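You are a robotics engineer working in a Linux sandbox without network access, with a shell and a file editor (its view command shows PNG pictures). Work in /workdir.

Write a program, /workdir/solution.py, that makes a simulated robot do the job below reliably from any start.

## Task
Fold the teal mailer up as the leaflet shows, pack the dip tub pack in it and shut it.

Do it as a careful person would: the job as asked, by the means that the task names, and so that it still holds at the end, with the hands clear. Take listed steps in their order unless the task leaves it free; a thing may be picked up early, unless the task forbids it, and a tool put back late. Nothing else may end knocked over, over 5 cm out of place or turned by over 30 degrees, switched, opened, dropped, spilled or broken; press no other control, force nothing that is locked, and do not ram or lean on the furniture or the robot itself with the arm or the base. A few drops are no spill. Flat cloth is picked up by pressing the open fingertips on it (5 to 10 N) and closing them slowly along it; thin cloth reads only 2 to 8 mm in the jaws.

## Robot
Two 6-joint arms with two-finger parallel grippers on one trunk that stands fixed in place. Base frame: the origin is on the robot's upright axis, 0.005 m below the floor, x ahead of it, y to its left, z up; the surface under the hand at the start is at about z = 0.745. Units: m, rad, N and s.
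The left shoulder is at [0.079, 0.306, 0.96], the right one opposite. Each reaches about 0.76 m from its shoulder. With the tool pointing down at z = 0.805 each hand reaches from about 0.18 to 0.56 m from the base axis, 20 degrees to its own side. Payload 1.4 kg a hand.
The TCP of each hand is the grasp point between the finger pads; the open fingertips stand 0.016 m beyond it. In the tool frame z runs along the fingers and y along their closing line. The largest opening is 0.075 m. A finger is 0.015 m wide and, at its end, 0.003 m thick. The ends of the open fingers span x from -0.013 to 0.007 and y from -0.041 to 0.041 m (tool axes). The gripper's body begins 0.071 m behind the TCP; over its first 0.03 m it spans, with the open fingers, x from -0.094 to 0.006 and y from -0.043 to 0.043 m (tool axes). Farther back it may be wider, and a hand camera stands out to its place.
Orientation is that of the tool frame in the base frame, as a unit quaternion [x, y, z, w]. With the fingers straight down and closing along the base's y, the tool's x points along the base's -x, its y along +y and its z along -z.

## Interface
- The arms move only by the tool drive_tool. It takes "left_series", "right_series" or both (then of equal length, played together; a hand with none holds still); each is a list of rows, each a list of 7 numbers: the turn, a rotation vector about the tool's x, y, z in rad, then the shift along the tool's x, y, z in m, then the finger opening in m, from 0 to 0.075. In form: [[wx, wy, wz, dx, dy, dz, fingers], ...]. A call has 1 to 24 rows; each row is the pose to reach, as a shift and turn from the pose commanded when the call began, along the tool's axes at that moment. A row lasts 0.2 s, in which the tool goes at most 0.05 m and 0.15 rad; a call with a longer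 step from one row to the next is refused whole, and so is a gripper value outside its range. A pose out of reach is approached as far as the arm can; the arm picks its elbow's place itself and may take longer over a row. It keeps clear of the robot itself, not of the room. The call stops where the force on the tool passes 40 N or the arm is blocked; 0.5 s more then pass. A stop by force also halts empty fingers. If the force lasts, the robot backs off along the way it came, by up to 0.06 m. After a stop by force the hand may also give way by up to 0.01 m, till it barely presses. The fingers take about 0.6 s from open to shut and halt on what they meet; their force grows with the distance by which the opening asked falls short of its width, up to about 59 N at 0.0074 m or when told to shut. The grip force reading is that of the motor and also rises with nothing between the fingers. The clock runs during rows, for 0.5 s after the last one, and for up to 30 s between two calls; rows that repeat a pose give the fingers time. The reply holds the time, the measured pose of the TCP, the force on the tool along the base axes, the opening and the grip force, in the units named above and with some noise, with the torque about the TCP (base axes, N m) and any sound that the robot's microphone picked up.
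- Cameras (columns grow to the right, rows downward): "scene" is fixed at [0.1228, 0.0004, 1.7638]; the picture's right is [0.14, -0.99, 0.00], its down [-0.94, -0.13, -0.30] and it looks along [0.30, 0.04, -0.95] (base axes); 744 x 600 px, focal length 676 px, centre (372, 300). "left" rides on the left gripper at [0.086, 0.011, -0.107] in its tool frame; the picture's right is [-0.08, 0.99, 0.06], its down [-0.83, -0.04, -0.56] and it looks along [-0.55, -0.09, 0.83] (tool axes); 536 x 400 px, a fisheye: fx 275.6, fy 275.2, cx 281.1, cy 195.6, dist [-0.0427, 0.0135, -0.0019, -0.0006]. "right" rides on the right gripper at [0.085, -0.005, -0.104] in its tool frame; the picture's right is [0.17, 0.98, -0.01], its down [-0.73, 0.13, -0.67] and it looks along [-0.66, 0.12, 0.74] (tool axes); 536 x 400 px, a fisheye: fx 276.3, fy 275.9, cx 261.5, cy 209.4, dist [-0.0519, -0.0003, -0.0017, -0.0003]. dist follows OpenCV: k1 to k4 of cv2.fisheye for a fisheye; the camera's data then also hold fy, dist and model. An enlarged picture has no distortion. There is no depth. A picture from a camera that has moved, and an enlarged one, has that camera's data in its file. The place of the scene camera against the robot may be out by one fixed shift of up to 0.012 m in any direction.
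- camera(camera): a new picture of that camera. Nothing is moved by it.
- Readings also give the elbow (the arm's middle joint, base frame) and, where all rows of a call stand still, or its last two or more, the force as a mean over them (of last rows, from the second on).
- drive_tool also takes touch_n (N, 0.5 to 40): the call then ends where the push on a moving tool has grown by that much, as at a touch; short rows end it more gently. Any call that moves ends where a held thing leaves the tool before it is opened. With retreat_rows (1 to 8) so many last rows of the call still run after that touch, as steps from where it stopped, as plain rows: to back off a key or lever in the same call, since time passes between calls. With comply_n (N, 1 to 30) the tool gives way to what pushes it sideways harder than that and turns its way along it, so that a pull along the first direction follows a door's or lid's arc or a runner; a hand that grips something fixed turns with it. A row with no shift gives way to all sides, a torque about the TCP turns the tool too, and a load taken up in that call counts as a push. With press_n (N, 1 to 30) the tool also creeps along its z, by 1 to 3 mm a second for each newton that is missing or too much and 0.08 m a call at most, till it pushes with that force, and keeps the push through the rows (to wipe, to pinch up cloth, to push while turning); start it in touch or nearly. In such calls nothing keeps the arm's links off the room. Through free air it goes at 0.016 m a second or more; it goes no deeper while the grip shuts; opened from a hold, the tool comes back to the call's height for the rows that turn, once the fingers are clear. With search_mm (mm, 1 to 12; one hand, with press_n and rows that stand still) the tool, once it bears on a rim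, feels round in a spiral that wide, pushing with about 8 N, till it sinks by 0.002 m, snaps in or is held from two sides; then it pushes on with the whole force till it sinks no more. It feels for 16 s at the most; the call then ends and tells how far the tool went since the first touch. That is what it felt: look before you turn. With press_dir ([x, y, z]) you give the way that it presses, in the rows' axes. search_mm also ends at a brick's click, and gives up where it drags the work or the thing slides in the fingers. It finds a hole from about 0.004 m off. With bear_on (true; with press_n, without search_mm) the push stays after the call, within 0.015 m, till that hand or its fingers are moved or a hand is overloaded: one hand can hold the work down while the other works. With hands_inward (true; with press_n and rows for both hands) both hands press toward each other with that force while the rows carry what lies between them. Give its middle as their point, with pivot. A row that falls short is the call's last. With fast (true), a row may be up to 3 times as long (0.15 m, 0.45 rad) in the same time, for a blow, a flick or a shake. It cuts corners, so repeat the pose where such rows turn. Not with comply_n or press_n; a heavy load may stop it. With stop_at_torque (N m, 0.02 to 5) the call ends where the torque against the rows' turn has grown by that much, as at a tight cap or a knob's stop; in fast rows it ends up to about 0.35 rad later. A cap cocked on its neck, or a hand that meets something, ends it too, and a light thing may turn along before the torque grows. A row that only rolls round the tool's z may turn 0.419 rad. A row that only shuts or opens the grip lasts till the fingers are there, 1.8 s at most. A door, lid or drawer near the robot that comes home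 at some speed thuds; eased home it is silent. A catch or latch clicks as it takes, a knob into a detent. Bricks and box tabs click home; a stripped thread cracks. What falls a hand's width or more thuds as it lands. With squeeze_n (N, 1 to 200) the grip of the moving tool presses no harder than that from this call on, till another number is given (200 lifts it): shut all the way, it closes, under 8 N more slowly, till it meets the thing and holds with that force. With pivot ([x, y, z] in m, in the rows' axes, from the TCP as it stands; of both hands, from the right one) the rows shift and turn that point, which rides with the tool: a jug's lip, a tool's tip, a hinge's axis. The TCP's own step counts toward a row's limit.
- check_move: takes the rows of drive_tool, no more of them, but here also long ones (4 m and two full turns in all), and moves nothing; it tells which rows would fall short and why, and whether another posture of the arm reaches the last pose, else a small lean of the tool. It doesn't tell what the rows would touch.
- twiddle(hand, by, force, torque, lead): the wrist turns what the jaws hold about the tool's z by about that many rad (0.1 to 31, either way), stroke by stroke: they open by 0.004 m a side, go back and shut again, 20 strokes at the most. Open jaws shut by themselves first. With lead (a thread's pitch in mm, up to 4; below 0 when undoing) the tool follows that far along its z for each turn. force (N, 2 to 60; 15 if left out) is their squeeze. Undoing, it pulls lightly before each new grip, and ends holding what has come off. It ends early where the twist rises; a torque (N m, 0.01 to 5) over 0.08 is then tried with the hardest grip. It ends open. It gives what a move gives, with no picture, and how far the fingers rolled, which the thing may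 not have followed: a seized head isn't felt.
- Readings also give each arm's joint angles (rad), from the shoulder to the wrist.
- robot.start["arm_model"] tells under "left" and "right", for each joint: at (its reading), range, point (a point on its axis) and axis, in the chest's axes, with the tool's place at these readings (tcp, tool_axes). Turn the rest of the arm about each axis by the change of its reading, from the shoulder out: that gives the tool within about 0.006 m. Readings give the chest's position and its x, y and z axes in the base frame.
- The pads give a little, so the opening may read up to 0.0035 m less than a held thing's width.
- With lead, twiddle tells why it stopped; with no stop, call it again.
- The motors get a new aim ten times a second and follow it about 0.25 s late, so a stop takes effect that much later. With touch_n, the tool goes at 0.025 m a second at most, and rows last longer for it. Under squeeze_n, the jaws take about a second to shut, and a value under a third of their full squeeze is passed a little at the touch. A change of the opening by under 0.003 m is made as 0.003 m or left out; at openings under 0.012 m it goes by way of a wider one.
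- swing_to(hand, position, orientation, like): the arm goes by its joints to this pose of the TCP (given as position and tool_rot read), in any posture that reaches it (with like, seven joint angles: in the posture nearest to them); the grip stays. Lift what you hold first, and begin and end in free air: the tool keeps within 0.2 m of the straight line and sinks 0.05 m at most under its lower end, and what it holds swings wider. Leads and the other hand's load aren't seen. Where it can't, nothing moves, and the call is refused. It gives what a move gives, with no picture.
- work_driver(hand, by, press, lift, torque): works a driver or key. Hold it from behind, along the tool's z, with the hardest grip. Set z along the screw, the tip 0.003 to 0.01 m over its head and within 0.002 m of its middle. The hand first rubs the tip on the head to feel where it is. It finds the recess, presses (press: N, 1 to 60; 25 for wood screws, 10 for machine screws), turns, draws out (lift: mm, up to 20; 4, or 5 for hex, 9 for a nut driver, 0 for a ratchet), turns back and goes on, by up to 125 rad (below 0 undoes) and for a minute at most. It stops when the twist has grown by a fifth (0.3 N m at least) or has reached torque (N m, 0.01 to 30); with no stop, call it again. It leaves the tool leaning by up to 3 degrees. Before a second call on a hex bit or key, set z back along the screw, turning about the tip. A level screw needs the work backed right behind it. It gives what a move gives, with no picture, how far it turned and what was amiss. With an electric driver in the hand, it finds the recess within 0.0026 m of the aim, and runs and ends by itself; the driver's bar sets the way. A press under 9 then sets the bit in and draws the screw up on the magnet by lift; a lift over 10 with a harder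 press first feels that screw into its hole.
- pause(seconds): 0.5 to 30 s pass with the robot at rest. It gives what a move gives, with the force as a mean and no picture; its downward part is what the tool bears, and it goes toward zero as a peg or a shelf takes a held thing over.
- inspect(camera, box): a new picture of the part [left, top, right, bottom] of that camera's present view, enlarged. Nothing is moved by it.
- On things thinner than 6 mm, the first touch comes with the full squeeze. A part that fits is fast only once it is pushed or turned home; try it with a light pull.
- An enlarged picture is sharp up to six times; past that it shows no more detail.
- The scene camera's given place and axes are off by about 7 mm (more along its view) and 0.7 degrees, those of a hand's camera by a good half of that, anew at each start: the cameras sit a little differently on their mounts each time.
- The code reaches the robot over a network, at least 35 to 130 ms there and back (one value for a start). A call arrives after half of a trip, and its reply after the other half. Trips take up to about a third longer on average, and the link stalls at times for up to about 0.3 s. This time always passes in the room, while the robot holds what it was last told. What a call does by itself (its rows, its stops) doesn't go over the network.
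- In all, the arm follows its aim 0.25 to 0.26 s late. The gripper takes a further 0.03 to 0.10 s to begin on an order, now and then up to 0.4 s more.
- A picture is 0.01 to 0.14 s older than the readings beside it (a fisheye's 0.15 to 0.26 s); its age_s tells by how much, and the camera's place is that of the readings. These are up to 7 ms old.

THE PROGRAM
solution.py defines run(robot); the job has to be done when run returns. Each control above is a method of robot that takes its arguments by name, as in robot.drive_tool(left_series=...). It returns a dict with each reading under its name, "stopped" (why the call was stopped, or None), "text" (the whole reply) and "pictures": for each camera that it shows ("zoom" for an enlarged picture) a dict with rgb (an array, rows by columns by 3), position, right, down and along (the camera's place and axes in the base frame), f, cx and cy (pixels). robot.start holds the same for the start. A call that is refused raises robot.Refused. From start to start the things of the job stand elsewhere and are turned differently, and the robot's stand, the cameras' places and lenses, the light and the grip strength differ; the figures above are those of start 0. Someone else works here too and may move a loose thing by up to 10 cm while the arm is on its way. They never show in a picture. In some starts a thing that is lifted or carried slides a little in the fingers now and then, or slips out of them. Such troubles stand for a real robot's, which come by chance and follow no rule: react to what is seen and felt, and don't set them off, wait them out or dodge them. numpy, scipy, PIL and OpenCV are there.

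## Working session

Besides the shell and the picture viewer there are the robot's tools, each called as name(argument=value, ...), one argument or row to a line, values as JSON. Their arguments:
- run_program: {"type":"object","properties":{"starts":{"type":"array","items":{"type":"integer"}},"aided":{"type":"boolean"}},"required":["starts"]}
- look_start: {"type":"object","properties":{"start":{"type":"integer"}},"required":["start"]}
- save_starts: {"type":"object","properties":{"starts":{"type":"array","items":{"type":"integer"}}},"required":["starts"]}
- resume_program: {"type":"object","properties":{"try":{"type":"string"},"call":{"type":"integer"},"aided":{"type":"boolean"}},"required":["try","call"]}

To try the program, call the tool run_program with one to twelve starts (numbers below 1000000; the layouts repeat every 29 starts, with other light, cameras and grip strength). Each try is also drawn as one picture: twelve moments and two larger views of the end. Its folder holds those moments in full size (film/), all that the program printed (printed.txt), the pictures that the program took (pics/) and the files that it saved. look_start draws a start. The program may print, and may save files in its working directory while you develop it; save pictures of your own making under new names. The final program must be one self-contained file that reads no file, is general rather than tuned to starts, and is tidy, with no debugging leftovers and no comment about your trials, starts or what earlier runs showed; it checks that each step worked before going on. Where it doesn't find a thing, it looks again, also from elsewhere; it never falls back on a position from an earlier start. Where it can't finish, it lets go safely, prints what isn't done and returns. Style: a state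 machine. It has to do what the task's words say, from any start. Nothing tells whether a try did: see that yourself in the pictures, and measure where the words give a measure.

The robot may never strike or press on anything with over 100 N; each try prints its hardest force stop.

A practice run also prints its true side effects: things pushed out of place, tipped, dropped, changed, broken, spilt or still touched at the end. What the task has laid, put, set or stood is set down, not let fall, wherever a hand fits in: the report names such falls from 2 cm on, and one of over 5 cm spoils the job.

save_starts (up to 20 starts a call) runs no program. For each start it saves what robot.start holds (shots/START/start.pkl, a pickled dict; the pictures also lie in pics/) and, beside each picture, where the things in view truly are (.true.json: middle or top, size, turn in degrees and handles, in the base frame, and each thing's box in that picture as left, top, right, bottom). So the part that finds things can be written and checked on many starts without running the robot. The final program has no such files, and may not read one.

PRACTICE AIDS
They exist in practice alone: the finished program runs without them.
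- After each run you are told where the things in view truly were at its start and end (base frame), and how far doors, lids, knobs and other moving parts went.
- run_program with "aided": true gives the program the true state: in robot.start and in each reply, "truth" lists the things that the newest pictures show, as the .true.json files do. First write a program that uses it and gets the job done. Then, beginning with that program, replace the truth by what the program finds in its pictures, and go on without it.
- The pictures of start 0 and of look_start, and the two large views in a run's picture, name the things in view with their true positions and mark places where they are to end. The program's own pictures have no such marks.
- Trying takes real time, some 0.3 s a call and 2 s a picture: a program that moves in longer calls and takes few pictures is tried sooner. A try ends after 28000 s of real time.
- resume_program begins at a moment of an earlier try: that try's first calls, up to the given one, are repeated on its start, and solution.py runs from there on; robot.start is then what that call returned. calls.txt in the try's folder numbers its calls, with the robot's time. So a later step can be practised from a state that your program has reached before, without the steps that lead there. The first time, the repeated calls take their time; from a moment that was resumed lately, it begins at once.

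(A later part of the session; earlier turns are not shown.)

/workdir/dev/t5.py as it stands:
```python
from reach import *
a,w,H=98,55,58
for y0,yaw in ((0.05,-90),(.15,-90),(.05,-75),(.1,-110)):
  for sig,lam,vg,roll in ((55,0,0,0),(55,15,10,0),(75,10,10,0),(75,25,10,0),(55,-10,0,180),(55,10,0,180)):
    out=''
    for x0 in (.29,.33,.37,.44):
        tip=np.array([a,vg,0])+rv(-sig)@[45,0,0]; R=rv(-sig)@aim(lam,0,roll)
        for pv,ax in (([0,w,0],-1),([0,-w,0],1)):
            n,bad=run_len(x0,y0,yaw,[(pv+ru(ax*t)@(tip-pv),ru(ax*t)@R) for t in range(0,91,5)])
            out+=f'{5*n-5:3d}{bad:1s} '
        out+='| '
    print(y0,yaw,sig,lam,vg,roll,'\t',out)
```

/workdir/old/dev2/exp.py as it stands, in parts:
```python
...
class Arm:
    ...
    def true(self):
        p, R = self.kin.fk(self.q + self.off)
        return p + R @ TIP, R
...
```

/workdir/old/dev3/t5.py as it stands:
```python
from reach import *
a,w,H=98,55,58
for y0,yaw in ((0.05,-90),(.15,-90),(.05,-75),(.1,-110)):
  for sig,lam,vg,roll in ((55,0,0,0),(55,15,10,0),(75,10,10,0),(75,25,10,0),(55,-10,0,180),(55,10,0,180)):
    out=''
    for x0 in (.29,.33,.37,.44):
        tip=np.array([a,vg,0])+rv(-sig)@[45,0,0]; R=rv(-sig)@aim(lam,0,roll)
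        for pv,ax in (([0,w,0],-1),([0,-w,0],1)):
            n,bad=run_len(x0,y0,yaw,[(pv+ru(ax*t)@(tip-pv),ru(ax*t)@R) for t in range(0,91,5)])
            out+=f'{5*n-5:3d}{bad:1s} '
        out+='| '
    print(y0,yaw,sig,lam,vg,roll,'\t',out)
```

```bash
cd /workdir && for r in 041 051 057 059 066 067 069 071 076 079; do echo "### $r"; cat runs/${r}_start1/printed.txt | cut -c1-150; done
```

```text
### 041
push r[209 -1 -2] e[0 0 0] F[-3 0 0] m[0 0 0]-93 
up r[205 -1 24] e[0 0 0] F[-3 0 0] m[0 0 0]-93 Ri=6 Ro=7 Rt=7 
rel r[221 -1 2] e[2 0 -1] F[0 0 1] m[0 0 0]-93 Ri=1 Ro=1 Rt=1 
scoop r[196 -2 0] e[1 -1 1] F[-4 0 -3] g16.9 m[0 0 0]-93 Ri=2 Ro=4 Rt=2 
in r[185 -2 7] e[3 -1 -3] F[-4 0 0] g17.0 m[-1 1 0]-93 Ro=6 
pinch r[180 0 16] e[0 1 4] F[-2 0 -1] g2.1 m[-1 1 0]-92 Ri=11 Ro=4 Rt=10 
MARK pinch 30 t=41
tilted r[238 97 230] e[1 0 -4] F[-2 2 0] g2.1 m[57 115 204]-99/55 Ri=2 Ro=1 Rt=2 
off [3 1 -16] [1 -5 1]
forked l[-38 101 224] e[0 -3 3] F[-1 2 -2] g50.9 m[58 117 206]-100/56 B=2 
both l[-39 103 224] e[-1 -1 4] F[0 1 -1] g2.1 m[58 114 203]-100/55 F=-3 Ri=-0 Ro=5 
handed l[-39 103 224] e[-1 -1 3] F[0 1 -1] g2.1 m[59 115 202]-100/55 lid=2 Ro=1 
MARK handed 44 t=62
moved l[13 83 216] e[-2 2 1] F[0 0 0] g2.1 m[2 98 194]-113/55 
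half l[14 29 139] e[-1 6 8] F[0 0 -3] g2.2 m[-1 46 117]-112/54 B=22 lid=13 
62 l[14 17 67] e[-1 1 2] F[0 0 -5] g2.2 m[-1 32 45]-112/61 B=60 lid=1 
100 l[13 76 79] e[-2 12 6] F[0 -1 -5] g2.2 m[1 76 51]-112/96 B=96 
MARK t100 52 t=72
  >> 2.44 times; it has an f, cx and cy of its own 
open l[15 66 74] e[0 2 1] F[0 0 -2] g75.0 m[0 96 47]-112/119 B=117 F=3 
120 l[15 87 61] e[0 -1 -3] F[0 0 1] g75.0 m[0 104 43]-112/129 B=125 lid=4 
140 l[15 108 43] e[0 -2 -3] F[0 0 0] g75.0 m[1 110 38]-112/140 B=134 
  >> 2.44 times; it has an f, cx and cy of its own 
rest l[17 26 69] e[2 -6 -3] F[0 0 0] g75.0 m[-3 68 52]-112/88 B=87 lid=1 
MARK back 63 t=92
### 051
open l[15 66 74] e[0 2 1] F[0 0 -2] g75.0 m[0 96 47]-112/119 B=117 F=3 
140 l[15 109 43] e[0 -1 -3] F[0 0 -1] g75.0 m[1 110 38]-112/140 B=134 lid=5 
150 l[14 110 42] e[-1 -5 5] F[0 1 -2] g75.0 m[0 111 37]-112/141 
157 l[14 111 40] e[-1 -8 11] F[0 1 -7] g75.0 m[0 111 37]-112/141 
waited l[14 111 40] e[-1 -8 11] F[0 1 -7] g75.0 m[0 111 37]-112/141 
rest l[17 26 68] e[2 -6 -4] F[0 0 1] g75.0 m[-2 68 52]-112/88 B=87 lid=1 
MARK back 63 t=101
regrip l[49 33 119] e[-1 -1 0] F[0 0 1] g2.1 m[-1 44 51]-112/81 B=80 
placed l[50 -19 100] e[0 -1 1] F[0 1 -1] g2.1 m[0 20 42]-91/55 B=70 F=0 
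down l[48 -39 19] e[-2 6 2] F[0 0 -2] g2.1 m[2 8 0]-90 F=108 
MARK front 76 t=120
pre r[123 -65 32] e[-1 1 0] F[1 0 1] m[0 0 0]-90 F=90 
90 r[102 -16 30] e[3 2 -2] F[-1 0 0] m[-1 10 0]-88 F=88 Rfe=79 
150 r[61 -25 35] e[-1 4 3] F[-2 -2 -1] m[-1 10 0]-89 Rfe=164 
rest m[-1 9 0]-89 Rfe=98 
pre r[112 74 18] e[-3 -4 -2] F[1 0 1] m[0 0 0]-89 
90 r[102 23 17] e[3 -4 -3] F[-2 1 -1] m[3 -6 0]-91 B=78 Rbe=88 
150 r[66 33 21] e[-1 1 1] F[-1 2 -1] m[2 -5 0]-90 B=70 Rbe=159 
rest m[2 -5 0]-90 B=69 Rbe=96 
MARK rears 96 t=165
lifted m[1 -4 17]-90/19 F=70 
under r[196 -22 3] e[1 -2 -2] F[-1 0 0] m[0 -6 0]-90 B=69 F=90 Ri=4 Ro=8 Rt=4 
set m[0 0 0]-90 Ri=1 Ro=18 Rt=1 
erect r[107 50 112] e[1 4 0] F[0 -1 0] m[0 0 0]-90 B=93 lid=3 Rw=3 
erected m[0 0 0]-90 B=80 lid=3 
70 r[132 -2 81] e[1 -2 -2] F[0 0 0] m[0 0 0]-90 Ri=4 Ro=65 Rt=5 
0 r[97 -3 83] e[-2 -3 -1] F[-1 0 -1] g30.4 m[0 0 0]-90 Ri=4 Ro=88 Rt=5 
MARK rup 120 t=200
60 r[71 -3 71] e[2 -3 -1] F[-2 1 -5] g39.5 m[0 0 0]-90 Rfe=100 Ri=12 Ro=91 Rt=50 
90 r[67 -2 56] e[4 -2 0] F[-2 1 -6] g39.5 m[0 0 0]-90 Ri=22 Ro=91 Rt=73 
135 r[69 3 38] e[-1 3 4] F[1 1 -5] g28.3 m[0 0 0]-90 Rfe=98 Ri=60 Ro=91 Rt=76 
  >> stopped in row 6 (right hand) the held thing left the tool; the commanded pose is now the measured one
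ERR Trouble('a move was stopped: stopped in row 6 (right hand): the held thing left the tool; the commanded pose is now the measured one') side go(W(1
err l[48 -51 20] e[0 -3 2] F[0 0 -4] g2.1 r[75 5 33] e[5 5 -1] F[-1 1 -4] g12.6 m[0 0 0]-90 Rbe=90 Rfe=90 Ri=96 Rt=74 
### 057
front held r[34 -47 16] e[-1 5 -2] F[1 -1 -1] g2.1 m[-2 7 0]-92 B=77 F=86 lid=1 
pre l[124 -67 30] e[-1 -1 -2] F[1 0 2] m[1 -1 0]-92 
90 l[101 -16 32] e[2 2 0] F[-1 0 0] m[2 0 0]-92 Lfe=83 
150 l[61 -34 30] e[0 -4 -2] F[-1 -1 0] m[3 -1 0]-92 Lfe=158 
rest m[3 -1 0]-92 Lfe=94 
pre l[113 76 19] e[-2 -2 -1] F[1 0 1] m[0 -1 0]-92 
90 l[102 24 16] e[3 -3 -4] F[-2 1 0] m[-2 -6 0]-90 B=79 Lbe=88 
150 l[66 33 21] e[0 2 1] F[-1 2 -1] m[-2 -5 0]-90 B=70 Lbe=166 
rest m[-2 -5 0]-91 B=70 Lbe=100 
MARK lears 166 t=274
comb l[90 1 53] e[0 1 1] F[0 0 -2] m[0 0 0]-91 B=86 F=88 
comb l[91 0 51] e[1 0 -1] F[0 0 -5] m[1 0 0]-91 B=88 F=88 
combed l[91 1 51] e[1 1 -1] F[0 0 -5] m[1 0 0]-91 B=88 F=88 
MARK comb 175 t=284
again r[83 -1 66] e[-2 -1 1] F[0 0 0] g48.1 m[0 0 0]-91 Ri=65 Ro=60 Rt=43 
90 r[67 -6 51] e[4 -6 -6] F[0 0 -1] g39.3 m[0 0 0]-91 B=88 F=88 Ri=74 Ro=79 Rt=50 
135 r[74 -4 30] e[4 -4 -5] F[2 0 0] g28.7 m[0 0 0]-91 Ri=96 Ro=88 Rt=59 
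170 r[82 -2 26] e[-3 -2 1] F[0 1 -2] g14.3 m[0 0 0]-91 Ri=105 Ro=89 Rt=66 
shut r[93 0 26] e[0 0 2] F[-1 1 -3] g8.7 m[1 0 0]-91 B=87 F=86 Ri=108 Ro=90 Rt=72 
open r[93 -46 78] e[-2 -1 1] F[0 0 0] g29.6 m[2 -5 0]-93 Lbe=98 Lfe=92 Ri=62 Ro=51 Rt=42 
MARK rside 192 t=304
### 059
lifted m[4 -1 16]-90/17 F=72 
under r[197 -22 3] e[2 -2 -2] F[-1 0 0] m[0 -3 0]-90 B=70 F=90 Ri=4 Ro=7 Rt=4 
set r[148 -19 76] e[3 1 -1] F[-2 0 -1] m[0 0 0]-90 Ri=7 Ro=52 Rt=8 
set m[0 0 0]-90 Ri=1 Ro=23 Rt=1 
front held r[34 -45 17] e[-1 7 -1] F[1 -2 -1] g2.1 m[-1 8 0]-92 F=86 
pre l[124 -66 32] e[0 0 0] F[0 0 -1] m[0 0 0]-92 
90 l[102 -14 32] e[3 4 0] F[-2 0 0] m[2 1 0]-92 Lfe=82 
150 l[61 -32 32] e[0 -3 0] F[-1 -1 0] m[2 1 0]-92 Lfe=158 
rest m[2 1 0]-92 Lfe=94 
pre l[113 76 18] e[-1 -2 -2] F[1 0 1] m[0 0 0]-92 
90 l[102 25 18] e[3 -2 -2] F[-2 1 -1] m[-2 -5 0]-91 B=78 Lbe=87 
150 l[67 33 21] e[1 1 1] F[-2 2 -2] m[-1 -4 0]-91 B=70 Lbe=161 
rest m[-1 -4 0]-91 B=70 Lbe=96 
lifted m[0 -5 18]-92/20 F=68 
under l[197 -20 4] e[2 0 -1] F[-1 0 0] m[2 -6 0]-92 B=70 F=88 Li=3 Lo=6 Lt=3 
set l[148 -19 77] e[3 1 0] F[-1 0 0] m[0 0 0]-92 Li=7 Lo=52 Lt=8 
set m[0 0 0]-92 Li=1 Lo=23 Lt=1 
MARK lears 151 t=256
comb l[91 1 52] e[1 1 0] F[-1 0 -1] m[0 0 0]-92 B=85 F=88 Lbe=91 
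comb l[91 1 51] e[1 1 -1] F[0 0 -5] m[0 0 0]-92 B=85 F=88 
combed l[91 1 51] e[1 1 -1] F[0 0 -5] m[0 0 0]-92 B=85 F=88 
MARK comb 159 t=266
70 r[132 -2 81] e[1 -2 -2] F[-1 0 0] g0.8 m[0 0 0]-91 Ri=4 Ro=66 Rt=5 
0 r[98 -3 83] e[-1 -3 -1] F[-2 1 -2] g30.2 m[0 0 0]-92 Ri=4 Ro=87 Rt=5 
MARK rup 168 t=282
60 r[71 -4 69] e[2 -4 -3] F[-2 1 -4] g40.4 m[-1 0 0]-92 Rfe=101 Ri=11 Ro=91 Rt=57 
90 r[61 -2 55] e[-2 -2 -2] F[1 0 -2] g40.5 m[-1 0 0]-92 B=85 F=88 Rfe=98 Ri=10 Ro=91 Rt=87 
135 r[69 5 38] e[-1 5 3] F[2 -1 -1] g28.1 m[-1 0 0]-92 Rbe=91 Rfe=92 Ri=43 Ro=89 Rt=95 
170 r[79 7 34] e[-6 7 9] F[0 0 -1] g16.5 m[-1 0 0]-92 Rbe=89 Rfe=90 Ri=67 Ro=89 Rt=94 
shut r[87 7 34] e[-6 7 10] F[0 1 -3] g15.9 m[-1 0 0]-92 B=85 F=88 Ri=68 Ro=89 Rt=93 
open r[93 -43 79] e[-2 2 2] F[0 0 0] g30.2 m[2 -7 0]-96 Lbe=87 Ri=37 Ro=50 Rt=54 
MARK rside 180 t=294
### 066
pinch r[92 1 26] e[-1 1 1] F[0 1 -2] g8.9 m[0 0 0]-92 B=84 F=86 Ri=111 Ro=90 Rt=69 
p10 r[93 -1 25] e[1 -1 -2] F[0 0 -10] g8.9 m[0 0 0]-92 B=84 F=86 Ri=111 Ro=90 Rt=69 
p16 r[94 -2 24] e[3 -3 -3] F[0 -1 -13] g8.9 m[0 0 0]-92 B=84 F=86 Ri=111 Ro=90 Rt=69 
  SOUND heard: click, click
  >> heard click, click
p22 r[95 -3 21] e[3 -4 -6] F[0 0 -22] g9.2 m[0 0 0]-92 B=84 F=86 Ri=101 Ro=90 Rt=80 
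p28 r[97 -7 14] e[5 -8 -12] F[1 -1 -24] g9.3 m[0 0 0]-92 B=84 F=86 Ri=101 Ro=90 Rt=80 
off r[90 -29 91] e[-1 0 1] F[0 0 -1] g30.1 m[0 0 0]-92 B=84 F=86 Ri=100 Ro=90 Rt=80 
MARK pressed 226 t=343
### 067
free l[172 -16 90] e[2 3 -1] F[0 0 1] m[0 0 0]-92 B=87 F=86 
MARK held 236 t=352
0 l[98 -4 81] e[-1 -4 -3] F[0 0 1] g29.6 m[0 1 0]-92 B=87 F=87 Li=3 Lo=88 Lt=4 
MARK lup 243 t=364
135 l[68 5 40] e[-1 5 5] F[1 0 -3] g28.2 m[1 1 0]-92 B=87 F=87 Lbe=92 Li=36 Lo=90 Lt=99 
deep l[96 4 15] e[-1 4 1] F[0 -1 -1] g28.2 m[1 1 0]-92 B=87 F=87 Lfe=93 Li=58 Lo=90 Lt=98 
shut l[96 5 16] e[-2 5 2] F[0 -2 1] g8.6 m[3 1 0]-92 B=88 F=87 Lbe=90 Lfe=90 Li=109 Lo=90 Lt=71 
MARK lshut 250 t=376
  >> heard click, click
p16 l[95 -1 10] e[1 -5 -6] F[0 1 -16] g9.5 m[3 1 0]-92 B=88 F=88 Li=101 Lo=90 Lt=80 
p22 l[96 -2 3] e[2 -6 -13] F[1 -3 -15] g9.5 m[3 1 0]-92 B=88 F=88 Li=101 Lo=90 Lt=80 
p28 l[98 -5 1] e[4 -9 -16] F[1 -2 -22] g9.6 m[3 1 0]-92 B=88 F=89 Li=101 Lo=90 Lt=80 
locked l[96 3 10] e[2 -1 -7] F[0 -1 2] g9.3 m[3 1 1]-92/1 B=88 F=89 Li=101 Lo=90 Lt=80 
open l[91 -27 78] e[-1 2 0] F[0 0 0] g30.2 m[3 1 0]-92 Li=100 Lo=90 Lt=80 
MARK lside 262 t=388
### 069
gripped r[187 217 14] e[1 2 -1] F[0 -1 1] g41.9 m[0 0 0]-92 lid=-2 
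placed r[-1 3 24] e[-1 3 5] F[0 0 -1] g41.9 m[0 0 0]-92 
{'name': 'dip tub pack', 'centre': [0.404, -0.004, 0.759], 'size': [0.135, 0.047, 0.04], 'yaw': -92.0, 'tilt': 0, 'foot_top_z': [0.738, 0.779]}
MARK pack 292 t=434
pre r[108 76 112] e[-4 -2 -1] F[2 -1 2] m[-7 7 0]-77 B=90 F=91 
90 r[87 24 114] e[-5 -5 1] F[0 1 0] m[-7 7 0]-77 lid=-1 Rw=-1 
150 r[58 41 117] e[-1 5 4] F[0 0 1] m[-7 7 0]-77 lid=-1 Rw=-1 
rest m[-7 7 0]-77 lid=-1 Rw=-1 
pre l[107 72 110] e[-5 -6 -3] F[2 1 1] m[0 0 0]-73 
  STOP stopped in row 6 (right hand): the held thing left the tool;
90 l[87 24 115] e[-4 -4 3] F[0 0 0] m[1 -21 0]-59 Lw=1 lid=1 
150 l[59 43 126] e[0 8 13] F[-2 2 -2] m[26 -31 0]-54 Lw=1 lid=1 
rest m[26 -31 0]-54 Lw=1 lid=1 
MARK wings 338 t=514
### 071
flap l[50 52 166] e[0 1 -3] F[0 0 0] g2.1 m[0 0 0]-90 B=89 lid=1 flap=-1 
50 l[52 45 163] e[2 -4 -2] F[-1 4 -1] g2.1 m[0 1 0]-90 lid=2 flap=42 
100 l[51 62 154] e[1 1 2] F[0 -1 0] g2.1 m[3 1 0]-89 B=88 lid=-9 flap=97 
back l[52 47 160] e[2 1 -1] F[-2 4 -3] g2.1 m[0 6 0]-92 lid=3 flap=58 
rest m[0 5 0]-91 B=89 lid=1 flap=56 
MARK flap 323 t=482
pre l[110 76 110] e[-2 -2 -3] F[1 0 1] m[0 0 0]-90 
90 l[95 35 114] e[3 7 1] F[-2 -1 0] m[0 -7 0]-87 B=91 Lw=15 lid=6 flap=44 
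150 l[80 53 115] e[21 17 2] F[-7 3 -3] m[9 4 0]-92 Lw=60 lid=4 
rest m[8 2 0]-90 Lw=34 lid=2 
front held l[33 -13 54] e[-22 39 36] F[-2 0 -15] m[66 30 0]-98 F=90 flap=50 
pre r[110 76 111] e[-1 -2 -2] F[1 0 1] m[0 0 0]-98 
90 r[89 24 114] e[-3 -5 1] F[-1 1 0] m[1 -25 0]-111 lid=2 Rw=2 
150 r[59 43 122] e[0 8 9] F[0 0 0] m[-25 -34 0]-116 lid=1 Rw=1 
rest m[-25 -34 0]-116 lid=1 Rw=1 
MARK wings 355 t=540
### 076
 . l[114 41 86] e[-1 -3 -2] F[0 -3 1] g50.0 m[0 0 0]-91 B=91 Lw=14 lid=4 
 . l[112 36 88] e[1 2 -1] F[-2 -3 0] g50.0 m[0 -1 0]-90 Lw=19 
 . l[105 27 88] e[2 0 -4] F[-3 -2 0] g50.2 m[0 -1 0]-90 Lw=46 
 . l[96 30 98] e[2 8 3] F[-4 -1 0] g50.2 m[0 -1 0]-90 Lw=58 
 . l[94 27 98] e[1 5 3] F[-4 -2 0] g50.0 m[0 -1 0]-90 Lw=62 lid=6 
 . l[91 13 94] e[-3 -9 -1] F[-3 0 1] g50.3 m[0 -1 0]-90 Lw=84 lid=2 
 . l[81 19 96] e[-2 -2 1] F[-2 0 0] g50.4 m[0 -1 0]-90 Lw=103 lid=0 
100 l[81 19 96] e[-2 -2 1] F[-2 0 0] g50.4 m[0 -1 0]-90 Lw=103 lid=0 flap=56 
135 l[59 18 95] e[-1 -6 -1] F[-1 1 0] g50.4 m[0 -1 0]-90 Lw=130 lid=-2 flap=56 
160 l[60 38 93] e[0 -2 -3] F[0 0 1] g11.0 m[0 -1 0]-90 Lw=164 lid=0 flap=56 
rest m[0 -1 0]-90 B=89 Lw=97 lid=-1 flap=56 
MARK wings 408 t=593
stop l[-1 57 27] e[-1 -1 -3] F[1 0 1] m[0 -10 0]-90 
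MARK stop 414 t=603
0/60 l[1 58 28] e[1 0 -2] F[1 0 1] r[2 28 169] e[2 -2 -4] F[0 0 -1] m[0 -10 0]-90 Lw=96 lid=1 Rw=92 flap=57 
5/85 l[1 58 28] e[1 0 -2] F[1 -1 1] r[1 16 162] e[1 1 3] F[-1 0 -3] m[0 -10 0]-90 Lw=96 lid=7 Rw=92 flap=68 
20/100 l[2 56 27] e[2 -3 -3] F[-1 0 0] r[1 2 156] e[1 13 17] F[-3 2 -7] m[0 -10 0]-90 B=91 Lw=96 lid=12 Rw=92 flap=75 
35/108 l[2 53 25] e[2 -5 -5] F[0 0 0] r[-3 -1 154] e[-3 27 37] F[-3 1 -7] m[0 -10 0]-90 Lw=96 lid=14 Rw=92 flap=76 
50/112 l[0 56 28] e[0 -2 -2] F[0 -1 0] r[-6 -3 152] e[-6 36 59] F[-3 -1 -8] m[0 -10 0]-90 Lw=96 lid=15 Rw=92 flap=76 
62/112 l[2 52 29] e[2 -6 -1] F[-1 -1 0] r[-12 -4 151] e[-12 42 77] F[-4 1 -10] m[-1 -10 0]-90 Lw=96 lid=16 Rw=92 flap=78 
70/110 l[0 56 28] e[0 -3 -2] F[0 -1 0] r[-20 -11 145] e[-20 38 85] F[-5 5 -12] m[-7 -6 0]-91 Lw=96 lid=22 Rw=92 flap=80 
MARK tucked 435 t=625
### 079
0/60 l[1 68 27] e[1 0 -3] F[1 0 1] r[3 23 169] e[3 -4 0] F[0 0 -1] g39.8 m[0 0 0]-90 lid=1 flap=70 
4/88 l[1 66 27] e[1 -2 -3] F[0 0 1] r[2 9 154] e[2 -6 0] F[0 0 -2] g39.9 m[0 0 0]-90 lid=6 flap=89 
12/108 l[1 67 28] e[1 -1 -2] F[0 -1 1] r[2 0 139] e[2 -5 1] F[-1 1 -5] g36.9 m[0 0 0]-90 B=91 lid=12 flap=105 
25/113 l[2 64 27] e[2 -4 -3] F[-1 0 0] r[2 -11 127] e[2 0 4] F[-1 1 -4] g31.4 m[0 0 0]-90 lid=22 flap=114 
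40/113 l[2 63 25] e[2 -5 -5] F[0 -1 0] r[2 -26 109] e[2 1 4] F[-1 2 -5] g31.6 m[-1 1 0]-90 lid=36 flap=114 
55/113 l[1 66 28] e[1 -2 -2] F[0 -1 0] r[1 -36 87] e[1 2 4] F[-1 2 -3] g31.6 m[-1 4 0]-90 lid=53 flap=113 
62/113 l[1 67 27] e[1 -1 -3] F[0 -1 0] r[2 -38 74] e[2 3 3] F[-1 2 -2] g31.8 m[-2 5 0]-90 lid=60 flap=112 
70/112 l[0 67 27] e[0 -1 -3] F[0 -2 0] r[2 -41 61] e[2 2 2] F[0 1 0] g31.7 m[-2 6 0]-90 lid=69 flap=110 
MARK tucked 435 t=620
out r[-5 -8 83] e[-5 13 8] F[0 -1 -2] g34.3 m[-5 10 0]-90 lid=68 flap=104 
home r[-2 -32 54] e[-2 -8 -2] F[1 1 -5] m[-4 12 0]-90 F=89 lid=92 flap=88 
free r[0 -17 86] e[0 -1 -2] F[0 0 1] m[-4 11 0]-90 lid=92 flap=88 
later m[-4 11 0]-90 lid=92 flap=88 
end m[-4 10 0]-91 lid=92 flap=88 
```

```bash
cd /workdir && cat t/t2.py; cat t/t6.py; python3 -c "
import json,glob
d=json.load(open(glob.glob('shots/1/pics/*scene*.true.json')[0]))
for t in d['things'][:5]: print(t)
print([t['name'] for t in d['things']])"
```

```text
exec(open('/workdir/t/load.py').read())
for n in (1,24,11):
    D=pickle.load(open(f'runs/027_start{n}/log.pkl','rb')); s=D['start']; m=[t for t in s['truth'] if t['name']=='teal mailer'][0]
    arms={k:Arm(s,k) for k in SIDES}
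    for a in arms.values(): a.read(s); a.table=741
    W={k:white_of(p['rgb']) for k,p in s['pictures'].items()}
    S=View('scene',s['pictures']['scene'],arms,W['scene']); V={k:[] for k in SIDES}
    for e in D['log']:
        for a in arms.values(): a.read(e['r'])
        V[e['side']].append(View(e['side'],e['pic'],arms,W[e['side']]))
    for sel in (slice(0,None,4),slice(1,None,4),slice(2,None,4),slice(0,None,2),slice(None)):
        b=Belief(); b.values[4:7]=400,100,-90; b.search(S); b.values,b.cov=b.fit([S])
        for k in SIDES: b.values[INDEX[k][:3]]=mount_shift(V[k][sel])
        ag=[]
        for vs in zip(V['left'][sel],V['right'][sel]):
            for k in SIDES: b.expect(k+' play',0,PLAY)
            b.values,b.cov=b.fit(vs); c=b.agreement(vs,b.values).sum(1); ag.append(c[1]/c[0])
        print(n,fmt(Mailer(b.values).origins[0]-np.array(m['centre'])*1000,1),f"{b['place'][2]-m['yaw']:.1f}",fmt(b['size']*[2,2,1],1),*[fmt(b[k+' joints']*1000)+fmt(b[k][:3],1) for k in SIDES],f'{min(ag):.2f}')
    print(m['size'],fmt(np.sqrt(np.diag(b.cov))[:7],1))
__name__='x'; exec(open('/workdir/t/t5.py').read())
B=['const','grav','back']; S=('grav','back')
for names,sh in ((['const'],()),(['const','back'],S),(B,S),*[(B+[f],S) for f in ('base','tilt','scale','links','ecc2')],*[(B+['base',f],S) for f in ('tilt','scale','links','ecc2')],(B+['base'],()),(B+['base','tilt','scale','links'],())):
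    print(names[1:],len(sh),fmt([run(names,sh,p,True)[0] for p in (1,.5,.25,.1)]))
run(B+['base','tilt','scale'],S,.3,False,True)
{'name': 'teal mailer', 'centre': [0.304, 0.076, 0.737], 'size': [0.192, 0.102, 0.003], 'yaw': -93.0, 'tilt': 0, 'foot_top_z': [0.735, 0.738], 'box': [205, 332, 330, 402]}
{'name': 'dip tub pack', 'centre': [0.604, -0.197, 0.756], 'size': [0.135, 0.047, 0.04], 'yaw': 151.0, 'tilt': 0, 'foot_top_z': [0.735, 0.776], 'box': [402, 147, 463, 229]}
{'name': 'teal mailer inside', 'top': [0.308, 0.076, 0.738], 'size': [0.147, 0.075], 'yaw': -93.0}
{'name': 'teal mailer left outer wall', 'centre': [0.311, 0.199, 0.737], 'moves': 'turns', 'axis': [1.0, -0.05, 0.0], 'pivot': [0.309, 0.172, 0.737], 'now': -0.0, 'shut_open': [90.0, 0.0], 'box': [170, 331, 211, 397]}
{'name': 'teal mailer left front ear', 'centre': [0.234, 0.195, 0.737], 'handles': [[0.238, 0.212, 0.737]], 'moves': 'turns', 'axis': [1.0, -0.05, 0.0], 'pivot': [0.231, 0.173, 0.737], 'now': -0.0, 'shut_open': [90.0, 0.0], 'box': [174, 398, 206, 430]}
['teal mailer', 'dip tub pack', 'teal mailer inside', 'teal mailer left outer wall', 'teal mailer left front ear', 'teal mailer left wall top', 'teal mailer left back ear', 'teal mailer left inner wall', 'teal mailer front wall', 'teal mailer back wall', 'teal mailer left lid wing', 'teal mailer lid', 'teal mailer right outer wall', 'teal mailer right front ear', 'teal mailer right back ear', 'teal mailer right wall top']
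```

```bash
cd /workdir && cat t/t4.py t/t5.py
```

```text
exec(open('/workdir/t/load.py').read())
import copy
res={}
for n in (1,24,11):
    D=pickle.load(open(f'runs/027_start{n}/log.pkl','rb')); s=D['start']; T={t['name'].replace('teal mailer ',''):t for t in s['truth']}; m=T['teal mailer']
    arms={k:Arm(s,k) for k in SIDES}
    for a in arms.values(): a.read(s); a.table=741
    W={k:white_of(p['rgb']) for k,p in s['pictures'].items()}
    S=View('scene',s['pictures']['scene'],arms,W['scene']); V={k:[] for k in SIDES}
    for e in D['log']:
        for a in arms.values(): a.read(e['r'])
        V[e['side']].append(View(e['side'],e['pic'],arms,W[e['side']]))
    b=Belief(); b.values[4:7]=400,100,-90; b.search(S); b.values,b.cov=b.fit([S])
    for k in SIDES: b.values[INDEX[k][:3]]=mount_shift(V[k])
    for vs in zip(V['left'],V['right']):
        for k in SIDES: b.expect(k+' play',0,PLAY)
        b.values,b.cov=b.fit(vs)
    d=np.array(T['right wall top']['centre'])-T['left wall top']['centre']; yaw=np.degrees(np.arctan2(d[1],d[0])); L,Wd=np.array(m['size'][:2])*1000
    c=np.array(m['centre'])*1000; p=c+rot_z(yaw)@[0,Wd/2,0]
    true=np.r_[L/2,Wd/2,(np.linalg.norm(d)*1000-L-RIM)/2,c[2]-1.5,p[:2],yaw]
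    for k in SIDES:
        out=[]
        for v in V[k]:
            c=copy.deepcopy(b); c.expect(k+' play',0,PLAY*3); x,_=c.fit([v]); x[:SHAPE]=b.values[:SHAPE]; M=Mailer(x)
            moves = np.array([Mailer(x[:SHAPE] + 0.01 * row).points - M.points for row in np.eye(SHAPE)]) * 100
            num,pts,ac=v.edges(x,M); cam=v.camera(x); J=b.slopes(v,x,moves[:,num],pts,ac); r=v.misses(cam,pts,ac,3); ok=np.isfinite(r)
            sg=.6+np.linalg.norm(pts-cam.origin,axis=1)/v.focal[0]
            idx=np.r_[0:7,INDEX[k],INDEX[k+' joints']]; A=(J[:,idx]/sg[:,None])[ok]
            x0=np.r_[x[:7]-true,x[INDEX[k]]-np.r_[mount_shift(V[k]),0,0,0],x[INDEX[k+' joints']]+x[INDEX[k+' play']]]
            y=(r/sg)[ok]+A@x0; U,sv,Vt=np.linalg.svd(A,full_matrices=False); U=U[:,:9]
            out.append((v.postures[k][0],U.T@A,U.T@y,ok.mean(),arms[k].chain(v.postures[k][0])))
        res[n,k]=out
pickle.dump(res,open('view/cal2.pkl','wb'))
exec(open('/workdir/t/load.py').read())
res=pickle.load(open('view/cal2.pkl','rb'))
def grav(ch):
    p,R,pts,ax=ch
    ms=[(1.3,(pts[1]+pts[2])/2*.4+.6*pts[2],2),(1.0,(pts[2]+pts[3])/2,3),(.45,pts[4],4),(.4,pts[5],5),(.7,p+R@[-35,0,-116],6)]
    return np.array([sum(ax[i]@np.cross(x-pts[i],[0,0,-9.81*m]) for m,x,n in ms if i<n) for i in range(6)])/1000
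def feats(q,prev,ch):
    p,R,pts,ax=ch; J=np.vstack([np.cross(ax,p-pts).T,ax.T]); Ji=np.linalg.inv(J); g=grav(ch); way=np.sign(q-prev)
    tw=lambda a,o: Ji@np.r_[np.cross(a,p-o),a]
    return dict(const=np.eye(6)*.025,base=Ji[:,:3]*4,tilt=np.array([tw(a,pts[0]) for a in np.eye(3)[:2]]).T*.008,grav=np.diag(g*[0,.002,.002,.008,.008,.008]),
      scale=np.diag(q-[.3,.5,1.4,1,1.57,0])*.008,back=np.diag(np.where(np.abs(g)>.05,np.sign(g),-way))*.003,
      links=np.array([Ji[:,:3]@(b-a) for a,b in zip(pts,[*pts[1:],p])]).T*.01, ecc2=np.hstack([np.diag(np.sin(2*q)),np.diag(np.cos(2*q))])*.004)
def run(names,shared=(),play=1,free=False,show=False):
    cols={}; rows=[]
    def col(key,n): return cols.setdefault(key,np.arange(n)+sum(map(len,cols.values())))
    for (n,k),out in res.items():
        for i,(q,A,y,ok,ch) in enumerate(out):
            if ok<.85: continue
            F=feats(q,out[i-1][0] if i else q,ch)
            r=[(col((n,'box'),7),A[:,:7]*([5,5,5,10,20,20,3] if free else [.2,.2,.3,.3,.4,.4,.1])),(col((n,k,'m'),6),A[:,7:13]*[.4,.4,.4,.005,.005,.005]),(col((n,k,i),6),A[:,13:]*PLAY*play)]
            r+=[(col(f if f in shared else (n,k,f),F[f].shape[1]),A[:,13:]@F[f]) for f in names]; rows.append((r,y))
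    N=sum(map(len,cols.values())); M=np.zeros((9*len(rows),N)); Y=np.concatenate([y for _,y in rows])
    for i,(r,_) in enumerate(rows):
        for c,B in r: M[9*i:9*i+9,c]=B
    Hh=M.T@M+np.eye(N); x=np.linalg.solve(Hh,M.T@Y); nll=(Y@Y-Y@M@x+np.linalg.slogdet(Hh)[1])/2
    if show:
        for key,c in cols.items():
            if isinstance(key,str) or key[-1] in names: print('   ',key,fmt(x[c],1))
    return nll,[x[cols[n,'box']]*[5,5,5,10,20,20,3] for n in (1,24,11)]
if __name__=='__main__':
  for names,sh in ((['const'],()),*[(['const',f],()) for f in ('base','tilt','grav','scale','back','links','ecc2')],(['const','grav','back'],('grav','back')),*[(['const','grav','back',f],('grav','back')) for f in ('base','tilt','scale','links','ecc2')],(['const','grav','back'],())):
    print(names,sh,fmt([run(names,sh,p)[0] for p in (1,.5,.25,.1)]),*[fmt(v[[0,3,4,5]],1) for v in run(names,sh,.5,True)[1]])
```

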